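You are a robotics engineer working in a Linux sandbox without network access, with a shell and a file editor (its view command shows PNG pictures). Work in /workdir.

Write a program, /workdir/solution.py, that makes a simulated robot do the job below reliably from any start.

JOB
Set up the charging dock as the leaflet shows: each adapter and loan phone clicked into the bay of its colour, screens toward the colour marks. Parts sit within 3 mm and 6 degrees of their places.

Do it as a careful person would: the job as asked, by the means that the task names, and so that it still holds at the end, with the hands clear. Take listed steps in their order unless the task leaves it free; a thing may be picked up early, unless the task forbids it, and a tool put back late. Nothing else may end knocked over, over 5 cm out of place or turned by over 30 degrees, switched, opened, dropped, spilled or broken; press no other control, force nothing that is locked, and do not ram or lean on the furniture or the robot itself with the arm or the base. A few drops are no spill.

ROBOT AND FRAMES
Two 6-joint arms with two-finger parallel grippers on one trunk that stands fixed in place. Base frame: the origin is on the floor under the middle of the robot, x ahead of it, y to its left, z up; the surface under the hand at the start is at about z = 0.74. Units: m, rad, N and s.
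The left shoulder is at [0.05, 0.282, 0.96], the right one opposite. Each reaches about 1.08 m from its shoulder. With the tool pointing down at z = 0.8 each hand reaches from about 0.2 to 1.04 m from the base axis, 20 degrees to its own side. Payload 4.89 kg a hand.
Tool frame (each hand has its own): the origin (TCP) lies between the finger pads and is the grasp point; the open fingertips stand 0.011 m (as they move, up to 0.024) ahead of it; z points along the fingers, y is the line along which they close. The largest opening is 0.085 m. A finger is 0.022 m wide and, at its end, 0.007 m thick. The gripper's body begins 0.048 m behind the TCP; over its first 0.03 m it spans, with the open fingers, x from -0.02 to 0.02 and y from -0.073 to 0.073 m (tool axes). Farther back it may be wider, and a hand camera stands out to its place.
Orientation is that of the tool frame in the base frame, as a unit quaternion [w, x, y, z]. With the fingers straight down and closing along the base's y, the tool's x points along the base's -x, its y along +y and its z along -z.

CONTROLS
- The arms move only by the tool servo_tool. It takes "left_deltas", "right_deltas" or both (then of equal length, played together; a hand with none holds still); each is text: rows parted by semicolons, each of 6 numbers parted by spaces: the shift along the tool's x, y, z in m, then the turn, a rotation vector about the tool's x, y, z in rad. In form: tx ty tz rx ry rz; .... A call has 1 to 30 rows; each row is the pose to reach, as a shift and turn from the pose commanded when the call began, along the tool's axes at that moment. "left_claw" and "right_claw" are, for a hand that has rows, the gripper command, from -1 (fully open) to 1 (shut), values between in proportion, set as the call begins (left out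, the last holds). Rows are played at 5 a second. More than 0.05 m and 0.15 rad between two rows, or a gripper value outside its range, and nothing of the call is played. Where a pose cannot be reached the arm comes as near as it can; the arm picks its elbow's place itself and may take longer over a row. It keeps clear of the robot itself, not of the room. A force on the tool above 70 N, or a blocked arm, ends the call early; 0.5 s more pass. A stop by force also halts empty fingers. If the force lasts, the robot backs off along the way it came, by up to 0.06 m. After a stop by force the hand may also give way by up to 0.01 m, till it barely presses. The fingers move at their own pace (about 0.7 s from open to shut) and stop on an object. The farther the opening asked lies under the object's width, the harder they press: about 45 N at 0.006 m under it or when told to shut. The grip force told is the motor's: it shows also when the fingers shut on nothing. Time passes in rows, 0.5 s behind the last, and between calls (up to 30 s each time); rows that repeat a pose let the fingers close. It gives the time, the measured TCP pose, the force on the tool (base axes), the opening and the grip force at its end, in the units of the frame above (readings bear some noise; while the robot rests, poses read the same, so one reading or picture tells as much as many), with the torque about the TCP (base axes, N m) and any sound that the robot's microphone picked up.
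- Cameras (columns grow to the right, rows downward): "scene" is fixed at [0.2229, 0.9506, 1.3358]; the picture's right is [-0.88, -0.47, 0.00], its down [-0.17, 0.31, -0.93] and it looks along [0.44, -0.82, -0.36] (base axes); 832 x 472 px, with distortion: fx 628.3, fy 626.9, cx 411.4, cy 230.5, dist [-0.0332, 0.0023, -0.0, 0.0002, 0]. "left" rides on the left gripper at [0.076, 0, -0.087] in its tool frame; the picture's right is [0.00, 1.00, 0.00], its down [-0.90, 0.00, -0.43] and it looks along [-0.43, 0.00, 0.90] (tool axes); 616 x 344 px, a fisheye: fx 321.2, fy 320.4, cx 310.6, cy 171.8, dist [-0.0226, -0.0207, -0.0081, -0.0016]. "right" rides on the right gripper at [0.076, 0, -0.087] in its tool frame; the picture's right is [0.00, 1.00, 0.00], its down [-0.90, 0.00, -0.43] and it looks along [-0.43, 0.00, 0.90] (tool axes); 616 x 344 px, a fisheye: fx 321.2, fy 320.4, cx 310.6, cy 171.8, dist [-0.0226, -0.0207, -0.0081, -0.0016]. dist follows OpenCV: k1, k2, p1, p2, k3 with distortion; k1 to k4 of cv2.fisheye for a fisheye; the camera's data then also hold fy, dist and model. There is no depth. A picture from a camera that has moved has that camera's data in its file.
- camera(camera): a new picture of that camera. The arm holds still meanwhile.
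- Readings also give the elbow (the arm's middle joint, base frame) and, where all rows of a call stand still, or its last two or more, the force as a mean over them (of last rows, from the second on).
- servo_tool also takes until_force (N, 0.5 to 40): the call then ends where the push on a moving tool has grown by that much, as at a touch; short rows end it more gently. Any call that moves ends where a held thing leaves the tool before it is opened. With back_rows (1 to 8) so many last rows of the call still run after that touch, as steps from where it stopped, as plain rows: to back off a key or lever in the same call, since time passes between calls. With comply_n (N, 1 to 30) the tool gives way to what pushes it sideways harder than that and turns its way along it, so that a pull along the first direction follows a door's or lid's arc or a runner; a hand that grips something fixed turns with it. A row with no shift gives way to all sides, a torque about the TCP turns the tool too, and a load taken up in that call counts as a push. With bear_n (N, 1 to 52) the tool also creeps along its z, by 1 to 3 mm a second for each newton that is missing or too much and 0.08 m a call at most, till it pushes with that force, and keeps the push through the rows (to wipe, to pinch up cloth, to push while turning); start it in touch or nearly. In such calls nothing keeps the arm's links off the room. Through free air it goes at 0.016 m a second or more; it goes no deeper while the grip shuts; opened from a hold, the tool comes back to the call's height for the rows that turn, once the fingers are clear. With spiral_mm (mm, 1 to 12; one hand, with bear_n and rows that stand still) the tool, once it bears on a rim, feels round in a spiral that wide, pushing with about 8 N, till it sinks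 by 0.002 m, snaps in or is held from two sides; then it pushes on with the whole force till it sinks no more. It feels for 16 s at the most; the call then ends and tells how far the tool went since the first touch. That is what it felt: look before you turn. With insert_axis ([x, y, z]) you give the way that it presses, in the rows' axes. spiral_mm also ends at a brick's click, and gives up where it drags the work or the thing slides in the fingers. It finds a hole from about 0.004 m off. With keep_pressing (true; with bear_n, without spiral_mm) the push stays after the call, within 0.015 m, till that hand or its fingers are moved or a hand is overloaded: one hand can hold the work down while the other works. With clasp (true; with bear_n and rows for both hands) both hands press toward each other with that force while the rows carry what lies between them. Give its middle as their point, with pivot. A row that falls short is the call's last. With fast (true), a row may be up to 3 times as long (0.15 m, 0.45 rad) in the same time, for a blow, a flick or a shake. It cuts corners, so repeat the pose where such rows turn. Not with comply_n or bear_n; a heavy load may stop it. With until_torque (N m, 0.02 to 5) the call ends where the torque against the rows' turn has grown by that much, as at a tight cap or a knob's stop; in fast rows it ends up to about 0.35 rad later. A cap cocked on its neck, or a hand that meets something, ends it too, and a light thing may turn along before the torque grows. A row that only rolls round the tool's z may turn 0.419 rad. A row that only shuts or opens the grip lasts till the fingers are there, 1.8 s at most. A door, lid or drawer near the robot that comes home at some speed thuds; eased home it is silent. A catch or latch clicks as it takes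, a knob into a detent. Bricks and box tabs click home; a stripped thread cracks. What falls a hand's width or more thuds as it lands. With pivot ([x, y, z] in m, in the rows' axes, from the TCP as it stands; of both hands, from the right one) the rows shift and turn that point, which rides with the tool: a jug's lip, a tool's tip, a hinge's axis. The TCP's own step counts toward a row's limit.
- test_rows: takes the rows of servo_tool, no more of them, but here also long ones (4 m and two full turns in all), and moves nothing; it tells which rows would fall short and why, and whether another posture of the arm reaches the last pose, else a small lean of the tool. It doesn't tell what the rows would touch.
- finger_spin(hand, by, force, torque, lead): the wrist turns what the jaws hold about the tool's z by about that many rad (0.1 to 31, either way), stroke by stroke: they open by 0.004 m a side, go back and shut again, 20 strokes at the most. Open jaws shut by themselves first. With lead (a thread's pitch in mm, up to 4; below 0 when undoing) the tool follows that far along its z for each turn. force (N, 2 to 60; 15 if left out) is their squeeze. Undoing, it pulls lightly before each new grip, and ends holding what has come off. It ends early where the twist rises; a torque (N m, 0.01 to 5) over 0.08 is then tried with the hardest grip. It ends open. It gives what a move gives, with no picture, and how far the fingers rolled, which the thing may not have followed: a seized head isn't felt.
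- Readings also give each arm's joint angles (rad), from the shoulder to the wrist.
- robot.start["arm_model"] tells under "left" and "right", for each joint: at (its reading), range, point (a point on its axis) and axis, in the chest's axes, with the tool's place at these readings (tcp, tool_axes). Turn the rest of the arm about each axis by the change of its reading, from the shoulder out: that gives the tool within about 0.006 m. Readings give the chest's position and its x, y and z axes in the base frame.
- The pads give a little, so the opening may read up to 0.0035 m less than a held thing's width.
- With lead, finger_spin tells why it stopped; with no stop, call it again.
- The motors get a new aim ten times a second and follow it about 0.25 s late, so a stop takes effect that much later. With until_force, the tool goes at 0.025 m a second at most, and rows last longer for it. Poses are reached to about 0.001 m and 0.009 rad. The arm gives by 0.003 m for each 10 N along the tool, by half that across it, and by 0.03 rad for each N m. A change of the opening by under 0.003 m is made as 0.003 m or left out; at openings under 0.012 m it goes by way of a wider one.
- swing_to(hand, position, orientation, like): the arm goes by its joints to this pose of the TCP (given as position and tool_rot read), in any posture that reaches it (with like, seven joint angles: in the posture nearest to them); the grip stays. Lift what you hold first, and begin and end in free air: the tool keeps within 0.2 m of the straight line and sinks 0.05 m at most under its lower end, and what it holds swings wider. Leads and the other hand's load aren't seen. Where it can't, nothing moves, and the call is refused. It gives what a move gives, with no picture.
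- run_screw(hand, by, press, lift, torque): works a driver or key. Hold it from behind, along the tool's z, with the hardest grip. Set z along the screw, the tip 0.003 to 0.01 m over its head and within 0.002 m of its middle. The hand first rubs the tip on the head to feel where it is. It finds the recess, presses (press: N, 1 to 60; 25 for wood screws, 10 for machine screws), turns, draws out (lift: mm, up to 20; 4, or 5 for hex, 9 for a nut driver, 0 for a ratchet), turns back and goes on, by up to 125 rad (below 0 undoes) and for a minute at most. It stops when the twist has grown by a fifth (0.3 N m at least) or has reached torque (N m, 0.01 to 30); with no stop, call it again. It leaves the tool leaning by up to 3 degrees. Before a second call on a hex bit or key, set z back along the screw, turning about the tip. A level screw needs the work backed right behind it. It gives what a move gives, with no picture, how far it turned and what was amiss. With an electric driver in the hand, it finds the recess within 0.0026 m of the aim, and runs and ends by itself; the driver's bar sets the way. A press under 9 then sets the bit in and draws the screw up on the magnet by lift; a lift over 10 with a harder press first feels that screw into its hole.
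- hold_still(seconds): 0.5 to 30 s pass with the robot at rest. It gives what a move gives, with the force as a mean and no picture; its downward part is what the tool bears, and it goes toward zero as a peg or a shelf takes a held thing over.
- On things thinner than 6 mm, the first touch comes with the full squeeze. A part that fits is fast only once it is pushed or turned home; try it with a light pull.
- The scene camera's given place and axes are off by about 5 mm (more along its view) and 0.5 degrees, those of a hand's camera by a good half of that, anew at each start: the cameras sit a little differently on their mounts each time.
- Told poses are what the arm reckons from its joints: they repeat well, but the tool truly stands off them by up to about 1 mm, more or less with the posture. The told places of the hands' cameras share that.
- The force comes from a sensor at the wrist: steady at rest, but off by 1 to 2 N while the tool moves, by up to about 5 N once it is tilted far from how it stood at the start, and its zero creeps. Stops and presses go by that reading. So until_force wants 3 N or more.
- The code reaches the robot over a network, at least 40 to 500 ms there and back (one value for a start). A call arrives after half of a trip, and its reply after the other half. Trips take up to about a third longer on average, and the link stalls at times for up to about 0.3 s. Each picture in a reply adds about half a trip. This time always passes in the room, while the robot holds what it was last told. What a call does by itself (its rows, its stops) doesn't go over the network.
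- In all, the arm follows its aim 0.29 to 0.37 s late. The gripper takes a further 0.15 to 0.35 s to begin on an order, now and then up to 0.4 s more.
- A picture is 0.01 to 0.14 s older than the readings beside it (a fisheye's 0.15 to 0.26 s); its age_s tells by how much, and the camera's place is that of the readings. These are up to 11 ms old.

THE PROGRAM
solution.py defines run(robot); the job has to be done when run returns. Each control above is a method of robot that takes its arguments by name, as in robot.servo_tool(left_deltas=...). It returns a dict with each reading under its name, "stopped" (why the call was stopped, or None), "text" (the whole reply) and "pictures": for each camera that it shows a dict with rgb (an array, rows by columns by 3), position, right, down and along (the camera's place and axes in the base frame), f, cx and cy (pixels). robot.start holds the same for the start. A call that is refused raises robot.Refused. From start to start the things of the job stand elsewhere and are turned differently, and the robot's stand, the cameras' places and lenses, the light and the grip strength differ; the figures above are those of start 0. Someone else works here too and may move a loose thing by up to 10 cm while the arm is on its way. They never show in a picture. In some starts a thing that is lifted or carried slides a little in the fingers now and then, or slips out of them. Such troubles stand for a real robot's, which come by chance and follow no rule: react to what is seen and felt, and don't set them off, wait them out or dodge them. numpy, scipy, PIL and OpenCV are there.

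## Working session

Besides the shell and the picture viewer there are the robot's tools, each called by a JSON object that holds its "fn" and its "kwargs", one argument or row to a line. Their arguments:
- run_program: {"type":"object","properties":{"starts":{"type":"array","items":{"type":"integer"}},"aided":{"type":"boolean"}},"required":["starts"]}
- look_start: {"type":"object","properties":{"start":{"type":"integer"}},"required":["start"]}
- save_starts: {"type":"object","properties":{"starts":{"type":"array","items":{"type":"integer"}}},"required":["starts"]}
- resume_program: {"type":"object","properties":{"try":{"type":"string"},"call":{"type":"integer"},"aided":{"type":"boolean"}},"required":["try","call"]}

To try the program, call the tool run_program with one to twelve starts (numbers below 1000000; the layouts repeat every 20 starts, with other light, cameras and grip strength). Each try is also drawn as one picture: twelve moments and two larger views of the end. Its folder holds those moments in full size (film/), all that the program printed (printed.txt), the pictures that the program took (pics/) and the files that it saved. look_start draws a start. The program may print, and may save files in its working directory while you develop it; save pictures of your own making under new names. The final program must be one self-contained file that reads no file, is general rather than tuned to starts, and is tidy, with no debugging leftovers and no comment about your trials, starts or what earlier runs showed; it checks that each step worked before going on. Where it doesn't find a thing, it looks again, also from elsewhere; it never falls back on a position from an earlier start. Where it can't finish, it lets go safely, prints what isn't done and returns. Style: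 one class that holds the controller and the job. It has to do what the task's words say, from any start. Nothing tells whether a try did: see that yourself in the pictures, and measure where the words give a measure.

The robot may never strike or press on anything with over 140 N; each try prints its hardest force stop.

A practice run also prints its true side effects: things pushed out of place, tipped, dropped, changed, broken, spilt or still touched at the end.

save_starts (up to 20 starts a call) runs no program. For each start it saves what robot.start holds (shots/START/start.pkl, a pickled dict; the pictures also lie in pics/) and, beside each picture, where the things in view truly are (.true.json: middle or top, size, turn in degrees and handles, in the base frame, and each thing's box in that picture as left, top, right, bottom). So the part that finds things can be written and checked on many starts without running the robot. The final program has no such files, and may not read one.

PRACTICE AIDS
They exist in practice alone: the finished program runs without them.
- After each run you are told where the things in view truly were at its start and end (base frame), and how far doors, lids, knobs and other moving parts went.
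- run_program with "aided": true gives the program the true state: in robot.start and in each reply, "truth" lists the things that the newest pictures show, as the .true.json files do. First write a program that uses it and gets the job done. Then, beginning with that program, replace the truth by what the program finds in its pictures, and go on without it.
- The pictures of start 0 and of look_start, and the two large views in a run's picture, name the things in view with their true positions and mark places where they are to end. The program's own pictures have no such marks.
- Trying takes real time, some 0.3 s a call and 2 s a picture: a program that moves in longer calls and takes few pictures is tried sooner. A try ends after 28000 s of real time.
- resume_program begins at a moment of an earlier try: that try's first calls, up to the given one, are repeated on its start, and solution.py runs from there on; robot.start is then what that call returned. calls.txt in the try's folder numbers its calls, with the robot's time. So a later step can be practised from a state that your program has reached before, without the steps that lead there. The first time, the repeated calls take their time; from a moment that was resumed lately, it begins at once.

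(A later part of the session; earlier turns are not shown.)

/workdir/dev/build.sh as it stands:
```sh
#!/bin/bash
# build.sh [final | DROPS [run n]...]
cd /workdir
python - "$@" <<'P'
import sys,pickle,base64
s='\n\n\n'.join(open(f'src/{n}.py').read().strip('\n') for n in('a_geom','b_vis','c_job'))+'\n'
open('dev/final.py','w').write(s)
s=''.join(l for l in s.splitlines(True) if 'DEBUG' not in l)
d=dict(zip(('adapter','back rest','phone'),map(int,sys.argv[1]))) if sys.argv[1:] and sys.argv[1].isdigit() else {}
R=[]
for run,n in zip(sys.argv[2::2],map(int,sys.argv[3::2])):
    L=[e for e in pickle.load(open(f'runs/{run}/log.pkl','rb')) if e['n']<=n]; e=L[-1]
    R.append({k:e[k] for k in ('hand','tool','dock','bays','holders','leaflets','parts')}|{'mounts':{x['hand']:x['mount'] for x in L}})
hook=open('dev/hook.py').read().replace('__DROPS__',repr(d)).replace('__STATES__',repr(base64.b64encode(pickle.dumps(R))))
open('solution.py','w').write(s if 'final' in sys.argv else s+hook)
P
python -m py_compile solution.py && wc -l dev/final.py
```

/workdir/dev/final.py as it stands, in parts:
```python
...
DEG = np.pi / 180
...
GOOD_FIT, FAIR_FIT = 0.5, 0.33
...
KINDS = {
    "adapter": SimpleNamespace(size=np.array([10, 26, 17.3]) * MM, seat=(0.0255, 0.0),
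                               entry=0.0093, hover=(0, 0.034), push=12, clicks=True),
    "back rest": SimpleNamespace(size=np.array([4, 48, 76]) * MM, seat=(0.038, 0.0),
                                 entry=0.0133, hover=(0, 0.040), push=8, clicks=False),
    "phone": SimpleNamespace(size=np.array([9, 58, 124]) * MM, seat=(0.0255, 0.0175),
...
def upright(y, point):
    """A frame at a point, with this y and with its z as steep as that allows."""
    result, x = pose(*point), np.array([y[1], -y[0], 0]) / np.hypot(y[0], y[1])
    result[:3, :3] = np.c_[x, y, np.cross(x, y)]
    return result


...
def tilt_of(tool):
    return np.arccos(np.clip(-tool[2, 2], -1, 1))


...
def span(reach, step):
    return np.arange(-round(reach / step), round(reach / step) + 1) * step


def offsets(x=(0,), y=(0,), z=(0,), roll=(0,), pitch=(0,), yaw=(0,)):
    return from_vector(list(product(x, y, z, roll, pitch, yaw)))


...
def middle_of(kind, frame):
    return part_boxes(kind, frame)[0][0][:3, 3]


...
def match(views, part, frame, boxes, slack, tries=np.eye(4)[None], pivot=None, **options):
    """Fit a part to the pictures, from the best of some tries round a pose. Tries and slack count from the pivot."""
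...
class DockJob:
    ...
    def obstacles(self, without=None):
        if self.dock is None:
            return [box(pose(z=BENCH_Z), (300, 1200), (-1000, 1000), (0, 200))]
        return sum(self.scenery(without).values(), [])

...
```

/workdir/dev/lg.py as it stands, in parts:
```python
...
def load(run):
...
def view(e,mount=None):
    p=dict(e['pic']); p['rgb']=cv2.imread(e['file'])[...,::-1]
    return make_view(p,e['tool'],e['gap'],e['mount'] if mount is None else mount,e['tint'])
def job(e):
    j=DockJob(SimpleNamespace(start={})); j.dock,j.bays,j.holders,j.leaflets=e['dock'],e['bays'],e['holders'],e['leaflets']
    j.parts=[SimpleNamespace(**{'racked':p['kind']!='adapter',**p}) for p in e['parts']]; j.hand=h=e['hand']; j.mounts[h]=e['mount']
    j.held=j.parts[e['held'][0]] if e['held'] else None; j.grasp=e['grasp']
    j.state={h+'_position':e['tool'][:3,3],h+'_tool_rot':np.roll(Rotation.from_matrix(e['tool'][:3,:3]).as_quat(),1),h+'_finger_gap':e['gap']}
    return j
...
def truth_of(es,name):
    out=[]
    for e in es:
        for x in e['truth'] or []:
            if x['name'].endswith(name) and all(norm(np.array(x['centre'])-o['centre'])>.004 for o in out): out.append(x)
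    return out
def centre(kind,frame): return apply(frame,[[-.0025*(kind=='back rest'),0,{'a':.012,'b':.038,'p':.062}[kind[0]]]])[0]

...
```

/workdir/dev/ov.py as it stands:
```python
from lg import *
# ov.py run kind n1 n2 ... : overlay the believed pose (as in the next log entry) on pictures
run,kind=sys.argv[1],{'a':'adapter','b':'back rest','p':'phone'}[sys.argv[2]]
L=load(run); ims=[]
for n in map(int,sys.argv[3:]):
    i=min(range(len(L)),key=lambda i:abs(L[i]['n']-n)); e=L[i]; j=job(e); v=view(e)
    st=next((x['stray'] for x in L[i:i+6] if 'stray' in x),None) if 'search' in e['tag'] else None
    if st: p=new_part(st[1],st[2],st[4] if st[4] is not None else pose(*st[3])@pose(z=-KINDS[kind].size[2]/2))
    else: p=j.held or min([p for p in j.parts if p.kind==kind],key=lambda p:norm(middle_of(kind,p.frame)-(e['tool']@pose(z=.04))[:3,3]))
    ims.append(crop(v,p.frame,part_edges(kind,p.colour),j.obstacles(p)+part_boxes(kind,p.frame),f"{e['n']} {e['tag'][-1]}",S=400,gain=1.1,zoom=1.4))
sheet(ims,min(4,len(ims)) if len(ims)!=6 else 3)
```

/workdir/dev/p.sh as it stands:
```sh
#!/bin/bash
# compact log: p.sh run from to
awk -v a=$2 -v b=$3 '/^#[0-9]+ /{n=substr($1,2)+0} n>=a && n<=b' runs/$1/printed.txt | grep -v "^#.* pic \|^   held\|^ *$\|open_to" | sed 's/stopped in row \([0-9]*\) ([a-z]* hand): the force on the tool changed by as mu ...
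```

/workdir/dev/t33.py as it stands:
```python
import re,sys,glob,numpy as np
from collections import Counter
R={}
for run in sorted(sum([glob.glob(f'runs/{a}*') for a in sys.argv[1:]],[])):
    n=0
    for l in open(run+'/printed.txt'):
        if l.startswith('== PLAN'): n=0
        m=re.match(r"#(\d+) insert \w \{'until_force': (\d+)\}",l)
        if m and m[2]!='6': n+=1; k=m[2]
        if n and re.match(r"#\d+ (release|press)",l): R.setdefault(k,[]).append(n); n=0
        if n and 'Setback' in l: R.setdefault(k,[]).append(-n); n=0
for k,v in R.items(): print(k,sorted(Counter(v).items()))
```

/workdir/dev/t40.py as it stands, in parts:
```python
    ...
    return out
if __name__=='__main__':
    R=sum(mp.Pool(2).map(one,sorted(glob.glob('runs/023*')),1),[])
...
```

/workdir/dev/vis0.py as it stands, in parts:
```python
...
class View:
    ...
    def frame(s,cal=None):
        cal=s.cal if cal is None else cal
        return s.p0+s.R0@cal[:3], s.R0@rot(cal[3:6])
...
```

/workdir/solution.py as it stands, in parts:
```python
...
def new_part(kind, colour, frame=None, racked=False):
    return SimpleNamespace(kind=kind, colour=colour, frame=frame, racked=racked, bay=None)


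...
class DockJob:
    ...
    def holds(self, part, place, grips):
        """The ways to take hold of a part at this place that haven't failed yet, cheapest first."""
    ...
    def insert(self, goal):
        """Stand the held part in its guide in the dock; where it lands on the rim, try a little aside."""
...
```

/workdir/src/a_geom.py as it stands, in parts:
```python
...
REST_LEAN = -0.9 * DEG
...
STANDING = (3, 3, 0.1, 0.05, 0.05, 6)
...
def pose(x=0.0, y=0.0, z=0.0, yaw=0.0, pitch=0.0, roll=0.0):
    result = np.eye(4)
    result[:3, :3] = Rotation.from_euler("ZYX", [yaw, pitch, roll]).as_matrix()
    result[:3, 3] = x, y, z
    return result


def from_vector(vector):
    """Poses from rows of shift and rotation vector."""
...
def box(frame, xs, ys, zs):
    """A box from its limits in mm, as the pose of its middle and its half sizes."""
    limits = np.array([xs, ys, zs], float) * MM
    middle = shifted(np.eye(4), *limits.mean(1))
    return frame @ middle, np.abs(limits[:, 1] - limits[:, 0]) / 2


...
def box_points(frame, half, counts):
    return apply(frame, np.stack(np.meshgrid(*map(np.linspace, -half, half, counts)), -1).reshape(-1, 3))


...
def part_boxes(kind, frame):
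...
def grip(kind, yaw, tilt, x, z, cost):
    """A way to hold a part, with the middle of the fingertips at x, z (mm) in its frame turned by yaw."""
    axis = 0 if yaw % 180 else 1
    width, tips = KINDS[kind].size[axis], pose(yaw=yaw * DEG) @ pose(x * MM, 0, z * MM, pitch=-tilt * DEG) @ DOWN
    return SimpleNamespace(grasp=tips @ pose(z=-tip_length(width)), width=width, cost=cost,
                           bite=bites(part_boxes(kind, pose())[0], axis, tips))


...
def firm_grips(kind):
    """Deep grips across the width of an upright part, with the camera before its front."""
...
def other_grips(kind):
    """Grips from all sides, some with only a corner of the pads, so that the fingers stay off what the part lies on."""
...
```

View /workdir/dev/a.png

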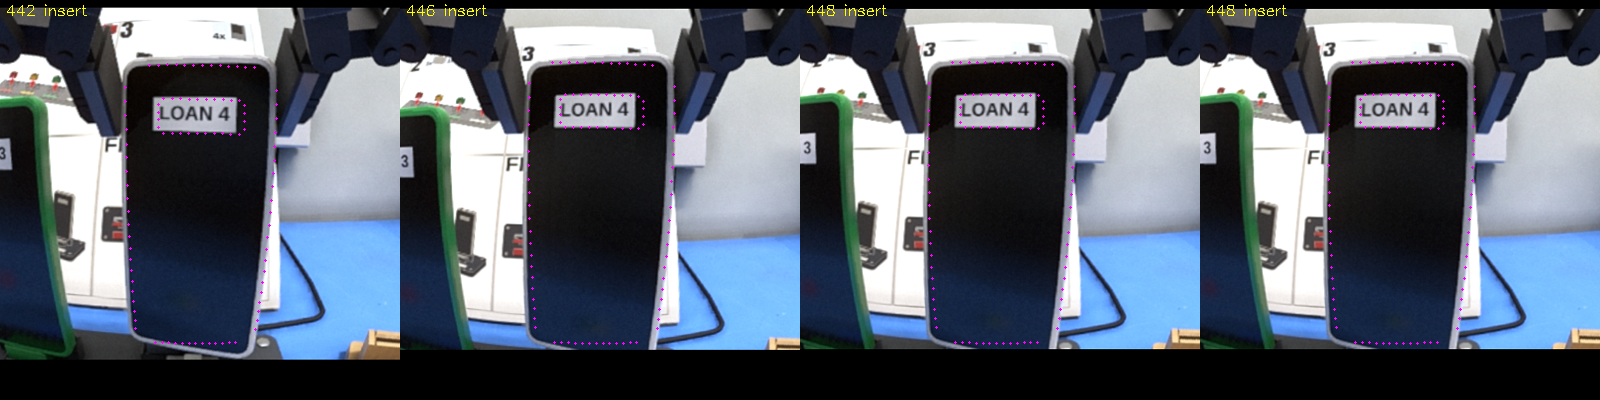

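```bash
cd /workdir && export OMP_NUM_THREADS=1; dev/p.sh 024_start20 410 436; python3 dev/ov.py 024_start20 p 414 417 421 424 426 430 434 436; grep -h "PLAN.*phone" runs/024*/printed.txt | cut -c1-80
```

```text
#410 travel l  [0.857, 0.2453, 0.9134] [0.1, -0.6, 0.6] 0.0704   
   see_part white phone [-3.5  1.5 -0.   0.  -0.   0.7] q 0.60 TRUE [ 4.  -0.2 -0.2] 0/0
#412 pick l  [0.8523, 0.2466, 0.9011] [0.0, -0.2, 0.6] 0.0704   
#413 pick l {'uf': 5} [0.8527, 0.2462, 0.8664] [0.2, -0.2, 0.7] 0.0704   
   see_part white phone [ 1.3 -1.2 -0.1 -0.  -0.   9.6] q 0.62 TRUE [ 2.5  0.8 -0.1] 0/0
#415 pick l  [0.8549, 0.2438, 0.8663] [-0.1, -0.4, 0.2] 0.0704   
#417 pick l {'uf': 15} [0.8547, 0.2443, 0.9111] [0.1, -0.5, -0.9] 0.0587   TRUE [2.4 1.2 0.2] 0/0
   see_held white phone [ 0.  -0.4 -0.   0.   0.  -0. ] [0.59 0.68]
#419 travel l  [0.8541, 0.2453, 1.0267] [0.5, -0.8, -1.3] 0.0587   TRUE [ 2.8  1.5 -0.4] 0/0
#420 travel l  [0.8397, -0.1825, 1.0262] [0.1, 0.0, -0.8] 0.0583   TRUE [ 3.2  1.  -0.9] 0/0
#421 travel l  [0.8387, -0.183, 0.9108] [-0.1, -0.3, -0.5] 0.0583   TRUE [ 3.2  1.5 -0.5] 0/0
   see_held white phone [-0.1 -0.3 -0.  -0.   0.   0. ] [0.42 0.53]
   see_dock [-0.1  0.6  0.1 -0.  -0.   0.1] 1.00
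#423 insert l {'uf': 6} [0.8578, -0.1815, 0.8988] [-2.1, 0.6, 0.1] 0.0583   TRUE [ 1.   2.  -0.5] 1/0
   see_held white phone [-3.   0.4 -0.5  0.2  1.2 -0.1] [0.56 0.58]
   see_dock [-0.1  0.5  0.1  0.  -0.   0. ] 1.00
#425 insert l {'uf': 6} [0.8588, -0.1821, 0.8946] [-2.2, 0.3, 0.5] 0.0583   TRUE [1.8 1.7 0.1] 2/0
#426 insert l {'uf': 7} [0.8591, -0.1818, 0.893] [-0.2, -0.2, 1.4] 0.0583 STOP7  TRUE [ 1.1  1.6 -0.3] 3/0
#427 insert l  [0.8593, -0.1816, 0.9046] [0.2, 0.1, -1.0] 0.0583   TRUE [1.  1.4 0.1] 3/0
   see_held white phone [-5.7  0.1  0.1  0.2  3.  -0. ] [0.59 0.56]
   see_dock [-0.   0.2  0.   0.  -0.   0. ] 1.00
#429 insert l {'uf': 6} [0.859, -0.182, 0.899] [-2.5, 0.8, 0.3] 0.0583   TRUE [2.9 1.9 0.6] 3/1
   see_held white phone [-0.2  0.4  0.   0.1  0.  -0. ] [0.67 0.67]
   see_dock [ 0.1  0.4  0.  -0.  -0.   0. ] 1.00
#431 insert l {'uf': 6} [0.8602, -0.1817, 0.8951] [-2.7, 0.3, 0.9] 0.0583   TRUE [0.8 1.7 0.4] 3/0
#432 insert l {'uf': 7} [0.8598, -0.1817, 0.8925] [-0.6, -0.1, 1.8] 0.0583 STOP7  TRUE [1.2 2.  0. ] 4/1
#433 insert l  [0.8608, -0.1817, 0.9042] [-1.1, 0.2, -1.1] 0.0583   TRUE [1.4 1.9 0.3] 4/0
   see_held white phone [-6.3 -0.  -0.   0.2  3.5 -0.1] [0.64 0.61]
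   see_dock [ 0. -0.  0.  0. -0. -0.] 0.00
#435 insert l {'uf': 6} [0.857, -0.1811, 0.8983] [-1.6, 0.9, -0.7] 0.0583   TRUE [2.8 2.3 0.2] 2/0
   see_held white phone [-0.1  0.4  0.   0.1  0.  -0. ] [0.62 0.64]
   see_dock [ 0. -0.  0.  0. -0. -0.] 0.00
== PLAN green phone left w 58 gap 70 bite 11.0 cost 0.96 tilts 20 20  0.3s
== PLAN red phone left w 58 gap 70 bite 10.7 cost 0.28 tilts 0 0  0.1s
== PLAN white phone left w 58 gap 70 bite 11.0 cost 1.61 tilts 40 40  0.0s
== PLAN white phone right w 58 gap 70 bite 7.8 cost 4.15 tilts 7 0 VIA [-69.  36
== PLAN white phone right w 58 gap 70 bite 6.2 cost 4.51 tilts 7 15 VIA [-69.  3
== PLAN white phone right w 58 gap 70 bite 5.3 cost 6.81 tilts 45 45 VIA [  26. 
== PLAN white phone right w 58 gap 70 bite 10.7 cost 0.62 tilts 0 0  0.0s
== PLAN yellow phone left w 58 gap 70 bite 11.0 cost 0.60 tilts 10 10  0.0s
== PLAN green phone left w 58 gap 70 bite 11.0 cost 0.45 tilts 10 10  0.3s
== PLAN red phone left w 58 gap 70 bite 10.7 cost 0.11 tilts 0 0  0.0s
== PLAN white phone left w 58 gap 70 bite 11.0 cost 0.44 tilts 10 10  0.0s
== PLAN yellow phone left w 58 gap 70 bite 10.7 cost 0.10 tilts 0 0  0.0s
== PLAN green phone left w 58 gap 70 bite 11.0 cost 0.62 tilts 10 10  0.3s
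== PLAN red phone left w 58 gap 70 bite 10.7 cost 0.27 tilts 0 0  0.1s
== PLAN white phone left w 58 gap 70 bite 11.0 cost 0.92 tilts 20 20  0.1s
== PLAN yellow phone left w 58 gap 70 bite 10.7 cost 0.23 tilts 0 0  0.0s
== PLAN green phone left w 58 gap 70 bite 11.0 cost 0.58 tilts 10 10  0.3s
== PLAN red phone left w 58 gap 70 bite 10.7 cost 0.27 tilts 0 0  0.0s
== PLAN white phone left w 58 gap 70 bite 10.9 cost 1.27 tilts 30 30  0.1s
== PLAN yellow phone left w 58 gap 70 bite 10.7 cost 0.29 tilts 0 0  0.0s
```

View /workdir/dev/a.png

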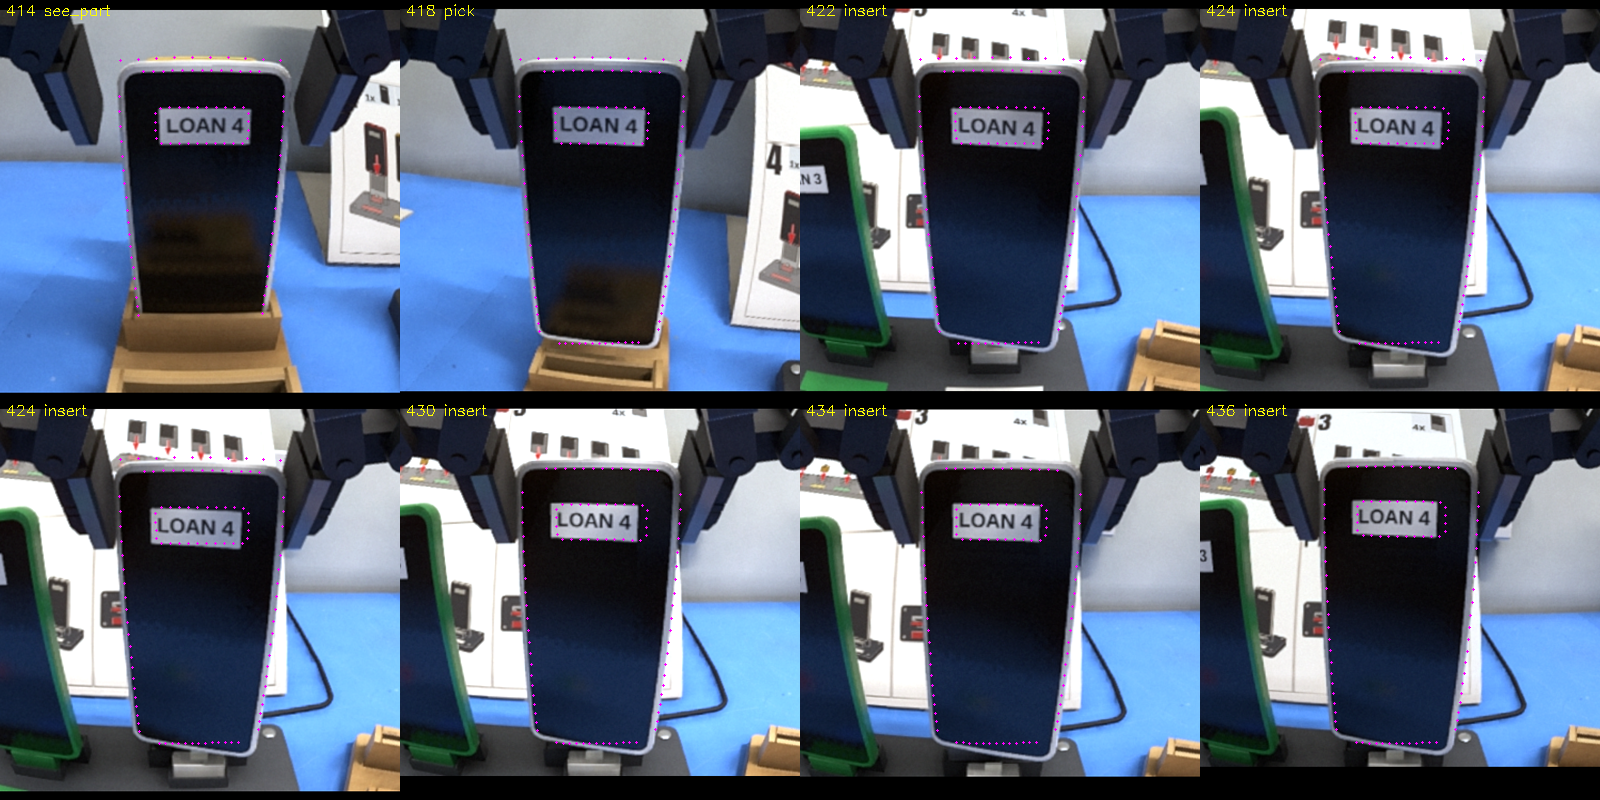

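```bash
cd /workdir && export OMP_NUM_THREADS=1; python3 - <<'E'
import glob,re,numpy as np
np.set_printoptions(precision=2,suppress=True,linewidth=170)
R={}
for f in sorted(glob.glob('runs/01[3-9]*/printed.txt')+glob.glob('runs/02*/printed.txt')):
    n=0
    for l in open(f):
        if l.startswith('#'): n=int(l[1:].split()[0]); tag=l
        m=re.match(r'   see_part (.*?) \[(.*?)\] q (\S+) TRUE \[(.*?)\] (\d+)/',l)
        if m and 'pick' in tag and int(m[5])<3:
            R.setdefault(m[1],[]).append((f[5:-12],n,np.array(m[2].split(),float),float(m[3]),np.array(m[4].split(),float)))
for k,v in sorted(R.items()):
    print(k,len(v),'q',np.percentile([r[3] for r in v],[0,5,50]),'yaw',np.percentile([abs(r[2][5]) for r in v],[50,95,100]),'err',np.percentile([np.hypot(r[4][0]-.7,r[4][1]) for r in v],[50,95,100]))
    if 'adapter' not in k:
      for r in v:
        if abs(r[2][5])>3 or np.hypot(r[4][0]-.7,r[4][1])>2.2: print('    ',*r)
E
python3 dev/ov.py 024_start20 p 411 414
```

```text
back rest 367 q [0.54 0.69 0.82] yaw [0.3 1.2 2.2] err [0.92 2.18 3.83]
     015_start0 202 [ 0.5  0.1  0.3  0.  -0.   0.3] 0.88 [-1.6  0.7  0.4]
     015_start2 484 [2.1 0.5 0.  0.  0.  0.1] 0.54 [4.3 1.3 0.2]
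     016_start10 322 [ 1.9  1.2 -0.   0.   0.   0.4] 0.79 [-2.6 -0.7  0.7]
     016_start10 325 [-0.1 -0.   0.  -0.   0.  -0.4] 0.84 [-2.5 -0.7  0.7]
     016_start10 347 [ 1.2  1.6 -0.  -0.   0.  -0.3] 0.85 [-1.3 -1.   0.7]
     016_start10 350 [ 0.4 -0.2  0.  -0.   0.  -0.2] 0.84 [-1.6 -0.7  0.7]
     016_start10 554 [ 0.5  0.8 -0.   0.   0.   0.4] 0.83 [-1.5 -0.6  0.7]
     016_start10 557 [ 0.4 -0.1 -0.  -0.   0.  -0.2] 0.87 [-1.8 -0.5  0.7]
     016_start13 611 [ 1.5 -0.1 -0.  -0.   0.  -0.1] 0.86 [-1.7  0.9  0.1]
     016_start13 614 [ 0.4 -0.4  0.  -0.   0.  -0. ] 0.74 [-1.9  1.4  0.1]
     016_start6 420 [ 1.2 -0.   0.  -0.   0.  -0.2] 0.88 [-0.9  1.9  0.1]
     020_start12 538 [ 0.1 -0.1  0.  -0.   0.  -0.1] 0.75 [-1.  -1.4  0.8]
     020_start15 367 [-0.2  0.4 -0.  -0.  -0.  -0.8] 0.79 [-1.  -1.5  0.8]
     021_start0 797 [-1.5 -0.2 -0.   0.  -0.   0.5] 0.74 [ 2.8 -1.2  0.6]
     023_start111 603 [ 1.1  0.5 -0.  -0.   0.  -1.2] 0.86 [-1.5 -0.2  0.6]
     024_start26 241 [ 1.2 -0.2  0.  -0.   0.  -1.1] 0.92 [-2.  -0.1  0.4]
green adapter 168 q [0.44 0.7  0.89] yaw [0.3 1.2 3.1] err [1.05 2.05 4.27]
green phone 88 q [0.6  0.7  0.78] yaw [0.4  1.36 2.  ] err [1.   1.83 2.25]
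     016_start6 835 [-0.2  1.  -0.  -0.  -0.  -0.6] 0.81 [-0.5  1.9 -0. ]
     016_start6 838 [ 0.   0.  -0.  -0.   0.  -0.2] 0.69 [-0.5  1.9 -0. ]
red adapter 146 q [0.64 0.75 0.9 ] yaw [0.3  1.08 2.2 ] err [0.97 2.27 2.9 ]
red phone 94 q [0.63 0.68 0.79] yaw [0.4 1.3 1.8] err [1.03 1.91 2.78]
     016_start6 859 [ 0.3  0.4 -0.  -0.  -0.   0.1] 0.77 [-1.1  2.1 -0.1]
     016_start6 862 [-0.1 -0.1 -0.  -0.  -0.  -0.1] 0.81 [-1.   2.2 -0. ]
white adapter 158 q [0.58 0.69 0.88] yaw [0.4  1.52 4.  ] err [1.02 1.88 3.51]
white phone 96 q [0.6  0.63 0.8 ] yaw [0.4 1.6 9.6] err [0.91 2.02 3.31]
     021_start9 973 [-4.   1.2 -0.  -0.  -0.  -0.2] 0.88 [ 0.7 -2.4 -0. ]
     022_start0 951 [ 0.7  0.4 -0.1  0.  -0.  -4.1] 0.74 [-0.2 -0.1 -0.2]
     024_start20 411 [-3.5  1.5 -0.   0.  -0.   0.7] 0.6 [ 4.  -0.2 -0.2]
     024_start20 414 [ 1.3 -1.2 -0.1 -0.  -0.   9.6] 0.62 [ 2.5  0.8 -0.1]
     024_start37 397 [-1.6 -0.7 -0.1 -0.   0.  -2.2] 0.6 [ 2.6 -1.3 -0.4]
yellow adapter 146 q [0.17 0.44 0.9 ] yaw [0.3  1.08 1.8 ] err [  1.22 215.28 275.94]
yellow phone 84 q [0.67 0.71 0.78] yaw [0.6 1.6 2.5] err [0.91 1.98 2.39]
     016_start6 883 [-0.3  0.1 -0.  -0.  -0.   0.3] 0.87 [-0.5  2.  -0.1]
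     016_start6 886 [ 0.1 -0.  -0.  -0.  -0.  -0.6] 0.7 [-0.6  2.  -0.1]
     024_start26 462 [ 0.7  0.4 -0.   0.   0.  -0.6] 0.86 [-1.6 -0.4 -0.3]
```

View /workdir/dev/a.png

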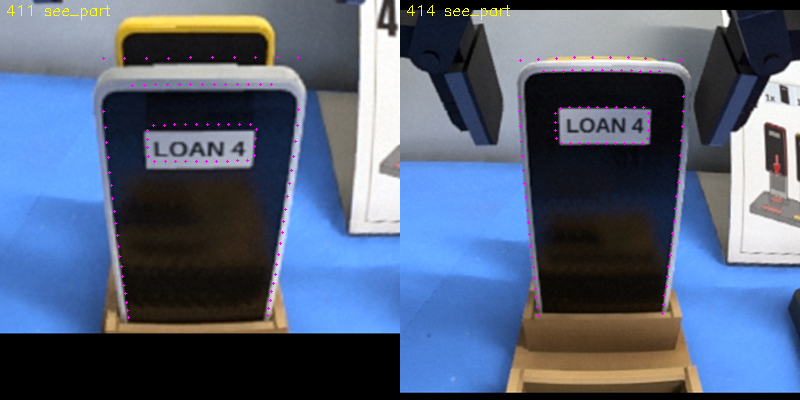

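```bash
cd /workdir && export OMP_NUM_THREADS=1; cat > dev/t41.py <<'E'
from lg import *
import multiprocessing as mp
SL={'old':((3,3,.1,.05,.05,6),[0]),'z.5':((3,3,.5,.05,.05,3),[0]),'z.5t':((3,3,.5,.05,.05,3),[-.001,0,.001]),'z1':((2,2,1,.1,.1,2),[0]),'z.25':((2,2,.25,.05,.05,2),[0])}
def one(run):
    run=run[5:]
    try: L=load(run)
    except Exception: return []
    out=[]
    for e,f in zip(L,L[1:]):
        if e['tag']==['pick','see_part'] and f['tag']==e['tag'] and e['truth']:
            j=job(e); P=[p for p in j.parts if not p.bay]
            p=min(P,key=lambda p:norm((middle_of(p.kind,p.frame)-f['tool'][:3,3])[:2]))
            if p.frame[2,2]<.99 or (p.kind!='phone' and e['n']%3): continue
            T=truth_of([e],p.kind)
            if not T: continue
            t=min(T,key=lambda t:norm(t['centre']-centre(p.kind,p.frame))); V=[view(e),view(f)]; r={}
            for k,(sl,zs) in SL.items():
                F=p.frame
                for v,x,reach in zip(V,(e,f),(.006,.002)):
                    tries=offsets(span(reach,.0007),span(reach,.0007),zs if reach>.003 else [0],yaw=span(reach*20,2*DEG))
                    fit=match([v],p,F,j.obstacles(p),sl,tries,upright(x['tool'][:3,1],middle_of(p.kind,F)))
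                    if fit.quality>GOOD_FIT: F=fit.frame
                d=(t['centre']-centre(p.kind,F))*1000; y=(t['yaw']-np.arctan2(-F[1,1],-F[0,1])/DEG+90)%180-90
                r[k]=np.r_[d,y,fit.quality]
            out.append((p.kind,tilt_of(e['tool'])/DEG,run,e['n'],r))
    return out
if __name__=='__main__':
    R=sum(mp.Pool(2).map(one,sorted(glob.glob('runs/02[0-4]*')+glob.glob('runs/019*')),1),[]); pickle.dump(R,open('dev/r41.pkl','wb'))
    for kind,(lo,hi) in product(KINDS,((0,15),(15,25),(25,70))):
        S=[r for r in R if r[0]==kind and lo<=r[1]<hi]
        if not S: continue
        print(kind,lo,hi,len(S))
        for k in SL:
            A=np.array([r[4][k] for r in S]); print('  %5s'%k,'sd',A[:,:4].std(0),'max',abs(A[:,:4]-(.7,0,0,0)).max(0),'q',np.percentile(A[:,4],[0,10,50]))
E
time python3 dev/t41.py
```

```text
adapter 0 15 73
    old sd [0.62 0.59 0.1  0.45] max [2.27 1.76 0.74 1.26] q [0.63 0.74 0.86]
    z.5 sd [0.63 0.61 0.18 0.45] max [2.31 1.75 0.89 1.35] q [0.64 0.75 0.86]
   z.5t sd [0.74 0.64 0.67 0.5 ] max [2.31 1.75 1.22 1.53] q [0.64 0.73 0.86]
     z1 sd [0.69 0.64 0.34 0.47] max [2.38 1.55 1.1  1.16] q [0.64 0.75 0.88]
   z.25 sd [0.62 0.59 0.11 0.53] max [2.28 1.74 0.79 1.45] q [0.61 0.75 0.86]
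adapter 15 25 1
    old sd [0. 0. 0. 0.] max [1.16 0.42 0.03 0.68] q [0.77 0.77 0.77]
    z.5 sd [0. 0. 0. 0.] max [1.26 0.49 0.43 0.73] q [0.78 0.78 0.78]
   z.5t sd [0. 0. 0. 0.] max [1.   0.36 0.51 0.67] q [0.75 0.75 0.75]
     z1 sd [0. 0. 0. 0.] max [1.41 0.59 1.07 0.66] q [0.83 0.83 0.83]
   z.25 sd [0. 0. 0. 0.] max [1.18 0.46 0.13 0.67] q [0.77 0.77 0.77]
adapter 25 70 8
    old sd [35.34 72.34  0.32  0.89] max [106.25 218.68   0.95   2.52] q [0.39 0.7  0.87]
    z.5 sd [35.39 72.29  0.28  0.95] max [106.25 218.68   0.68   2.52] q [0.42 0.73 0.92]
   z.5t sd [35.53 72.28  0.46  0.84] max [106.25 218.68   1.01   2.52] q [0.42 0.71 0.92]
     z1 sd [35.41 72.27  0.35  0.92] max [106.25 218.68   0.87   2.52] q [0.4  0.73 0.93]
   z.25 sd [35.36 72.32  0.25  1.  ] max [106.25 218.68   0.77   2.52] q [0.42 0.72 0.9 ]
back rest 0 15 39
    old sd [0.63 0.59 0.29 0.32] max [1.89 1.2  1.39 0.86] q [0.61 0.71 0.82]
    z.5 sd [0.5  0.57 0.23 0.3 ] max [2.08 1.08 1.33 0.85] q [0.74 0.81 0.86]
   z.5t sd [0.53 0.56 0.34 0.31] max [2.42 1.03 1.6  0.85] q [0.64 0.81 0.86]
     z1 sd [0.5  0.57 0.28 0.29] max [2.37 1.04 1.55 0.8 ] q [0.75 0.82 0.86]
   z.25 sd [0.56 0.59 0.24 0.3 ] max [1.88 1.16 1.31 0.81] q [0.68 0.75 0.84]
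back rest 15 25 10
    old sd [0.75 0.84 0.28 0.46] max [1.37 1.5  0.85 0.84] q [0.68 0.7  0.8 ]
    z.5 sd [0.62 0.73 0.37 0.23] max [1.84 1.35 1.5  0.65] q [0.79 0.83 0.86]
   z.5t sd [0.7  0.73 0.4  0.25] max [2.44 1.33 1.73 0.65] q [0.76 0.82 0.87]
     z1 sd [0.65 0.72 0.41 0.21] max [2.15 1.34 1.69 0.48] q [0.78 0.82 0.86]
   z.25 sd [0.68 0.76 0.29 0.26] max [1.49 1.38 0.92 0.54] q [0.72 0.76 0.83]
back rest 25 70 3
    old sd [0.18 0.21 0.19 1.3 ] max [0.3  0.46 0.73 2.13] q [0.6  0.62 0.71]
    z.5 sd [0.07 0.23 0.13 0.57] max [0.44 0.46 0.83 1.11] q [0.64 0.65 0.67]
   z.5t sd [0.12 0.24 0.17 0.55] max [0.56 0.47 0.93 1.11] q [0.64 0.65 0.67]
     z1 sd [0.04 0.25 0.12 0.39] max [0.44 0.51 0.81 0.85] q [0.55 0.57 0.64]
   z.25 sd [0.08 0.22 0.13 0.97] max [0.38 0.47 0.76 1.4 ] q [0.63 0.64 0.67]
phone 0 15 142
    old sd [0.73 0.68 0.32 0.65] max [1.87 2.02 1.12 1.92] q [0.58 0.68 0.78]
    z.5 sd [0.72 0.69 0.29 0.62] max [2.03 2.03 1.16 1.62] q [0.57 0.7  0.77]
   z.5t sd [0.72 0.7  0.35 0.64] max [2.16 2.02 1.47 1.62] q [0.58 0.68 0.78]
     z1 sd [0.72 0.7  0.35 0.54] max [2.11 2.03 1.37 1.52] q [0.63 0.68 0.78]
   z.25 sd [0.72 0.69 0.28 0.58] max [1.91 2.03 0.9  1.54] q [0.57 0.71 0.78]
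phone 15 25 12
    old sd [0.82 0.82 0.28 1.04] max [1.73 1.71 0.73 1.89] q [0.63 0.64 0.76]
    z.5 sd [0.66 0.79 0.31 0.85] max [2.22 1.67 0.65 1.98] q [0.64 0.69 0.74]
   z.5t sd [0.65 0.79 0.36 0.96] max [2.28 1.58 0.84 1.84] q [0.64 0.66 0.72]
     z1 sd [0.66 0.82 0.4  0.94] max [2.25 1.68 0.79 1.71] q [0.68 0.68 0.75]
   z.25 sd [0.76 0.8  0.27 0.79] max [2.1  1.69 0.44 1.85] q [0.63 0.71 0.76]
phone 25 70 8
    old sd [1.31 0.71 0.21 4.18] max [ 1.93  1.27  0.44 10.27] q [0.6  0.61 0.75]
    z.5 sd [0.81 0.59 0.2  1.04] max [1.61 1.23 0.71 2.38] q [0.71 0.73 0.81]
   z.5t sd [0.81 0.58 0.19 0.86] max [1.61 1.26 0.71 1.56] q [0.71 0.73 0.81]
     z1 sd [0.79 0.56 0.2  0.89] max [1.64 1.17 0.73 2.08] q [0.7  0.73 0.82]
   z.25 sd [0.84 0.64 0.17 1.39] max [1.51 1.25 0.62 2.53] q [0.75 0.78 0.83]
real	1m41.239s
user	3m12.057s
sys	0m5.462s
```

```bash
cd /workdir && export OMP_NUM_THREADS=1; grep -c NEARBY src/a_geom.py; python3 - <<'E'
import sys; sys.path.insert(0,'dev'); from rep import rep
rep('a','''FIXED = (2''','''NEARBY = (2, 2, 0.5, 0.05, 0.05, 2)
FIXED = (2''',
'''    return np.vstack([box_points(*piece, counts) for piece, counts in zip(part_boxes(kind, frame), ((2, 4, 7), (2, 2, 2)))])
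''','''    counts = (2, 4, 7), (2, 2, 2)
    return np.vstack([box_points(*piece, count) for piece, count in zip(part_boxes(kind, frame), counts)])
''',
'''        return [grip(kind, yaw, *row) for yaw in (0, 180) for row in ((0, -6.5, 5.5, 0), (15, -1, 8.5, 1), (30, 2, 11, 1))]
''','''        rows = (0, -6.5, 5.5, 0), (15, -1, 8.5, 1), (30, 2, 11, 1)
        return [grip(kind, yaw, *row) for yaw in (0, 180) for row in rows]
''',
'''        zs = [z + 11 * abs(sin) for z in (1.3, 4, 10)] if kind == "adapter" else (0.3 * height, 0.65 * height, height - 24)
''','''        zs = ([z + 11 * abs(sin) for z in (1.3, 4, 10)] if kind == "adapter"
              else [0.3 * height, 0.65 * height, height - 24])
''',
'''For each axis of a part as it lies and each lean of the hand, the fullest grips that the things round it allow.''',
'''For each axis of a part and each lean of the hand, the fullest grips that the things round it allow.''')
rep('b','''        for part in (new_part("phone", colour, slot, True), new_part("back rest", None, slot @ pose(pitch=REST_LEAN), True)):
''','''        for part in (new_part("phone", colour, slot, racked=True),
                     new_part("back rest", None, slot @ pose(pitch=REST_LEAN), racked=True)):
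''',
'''    frames = from_vector(random.normal(0, np.repeat([0.13 * norm(size), 2], 3), (1800, 6)) * free + np.r_[spot, 0, 0, 0])
''','''    spread = np.repeat([0.13 * norm(size), 2], 3)
    frames = from_vector(random.normal(0, spread, (1800, 6)) * free + np.r_[spot, 0, 0, 0])
''')
rep('c','''        marks = {colour: [box(self.dock @ pose(y=y), (-8, 8), (-27, 27), (-0.7, 0.1))] for colour, y in self.bays.items()}
''','''        marks = {bay: [box(self.dock @ pose(y=y), (-8, 8), (-27, 27), (-0.7, 0.1))] for bay, y in self.bays.items()}
''',
'''        holds = self.holds(part, place, firm_grips(part.kind) + other_grips(part.kind) * (len(stages) > 1) + list(grips))
''','''        holds = self.holds(part, place, [*firm_grips(part.kind), *other_grips(part.kind) * (len(stages) > 1), *grips])
''',
'''Bring one part a move nearer to its bay: strays first, then the nearest in a holder, troublesome ones last.''',
'''Bring one part a move nearer to its bay: strays first, then a holder's nearest, troublesome ones last.''',
'''self.obstacles(part), STANDING, tries, pivot)''','''self.obstacles(part), NEARBY, tries, pivot)''')
E
dev/build.sh final; awk 'length>120{print FNR": "length}' solution.py; cat dev/t32.py | head -40; python3 dev/t33.py 2>&1 | tail -12
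```

```text
0
1559 dev/final.py
import re,sys,glob,numpy as np
# descent of each insertion: travel from the last hover to the stop, true error
R={}
for run in sorted(sum([glob.glob(f'runs/{a}*') for a in sys.argv[1:]],[])):
    prev=None
    for l in open(run+'/printed.txt'):
        m=re.match(r"#(\d+) insert \w \{'until_force': (\d+)\} \[([^]]*)\].*TRUE \[([^]]*)\] (\d+)",l)
        if not m: continue
        z=float(m[3].split(',')[2]); e=np.array(m[4].split(),float)
        if m[2]!='6': R.setdefault(m[2],[]).append((round((prev-z)*1000,1),round((prev-z)*1000-pe[2],1),pe.tolist(),int(m[5]),run[5:],m[1]))
        prev,pe=z,e
for k,v in R.items():
    v.sort(); d=np.array([x[0] for x in v]); E=np.array([x[2] for x in v]); E=E[abs(E).max(1)<8]
    print('push',k,len(v),'hist',dict(zip(*[a.tolist() for a in np.unique(np.floor(d),return_counts=True)])),'err mean',E.mean(0).round(2),'sd',E.std(0).round(2))
    for x in v:
        if x[0]<{'12':7.5,'8':10,'7':6.5}[k]: print('   ',*x)
```

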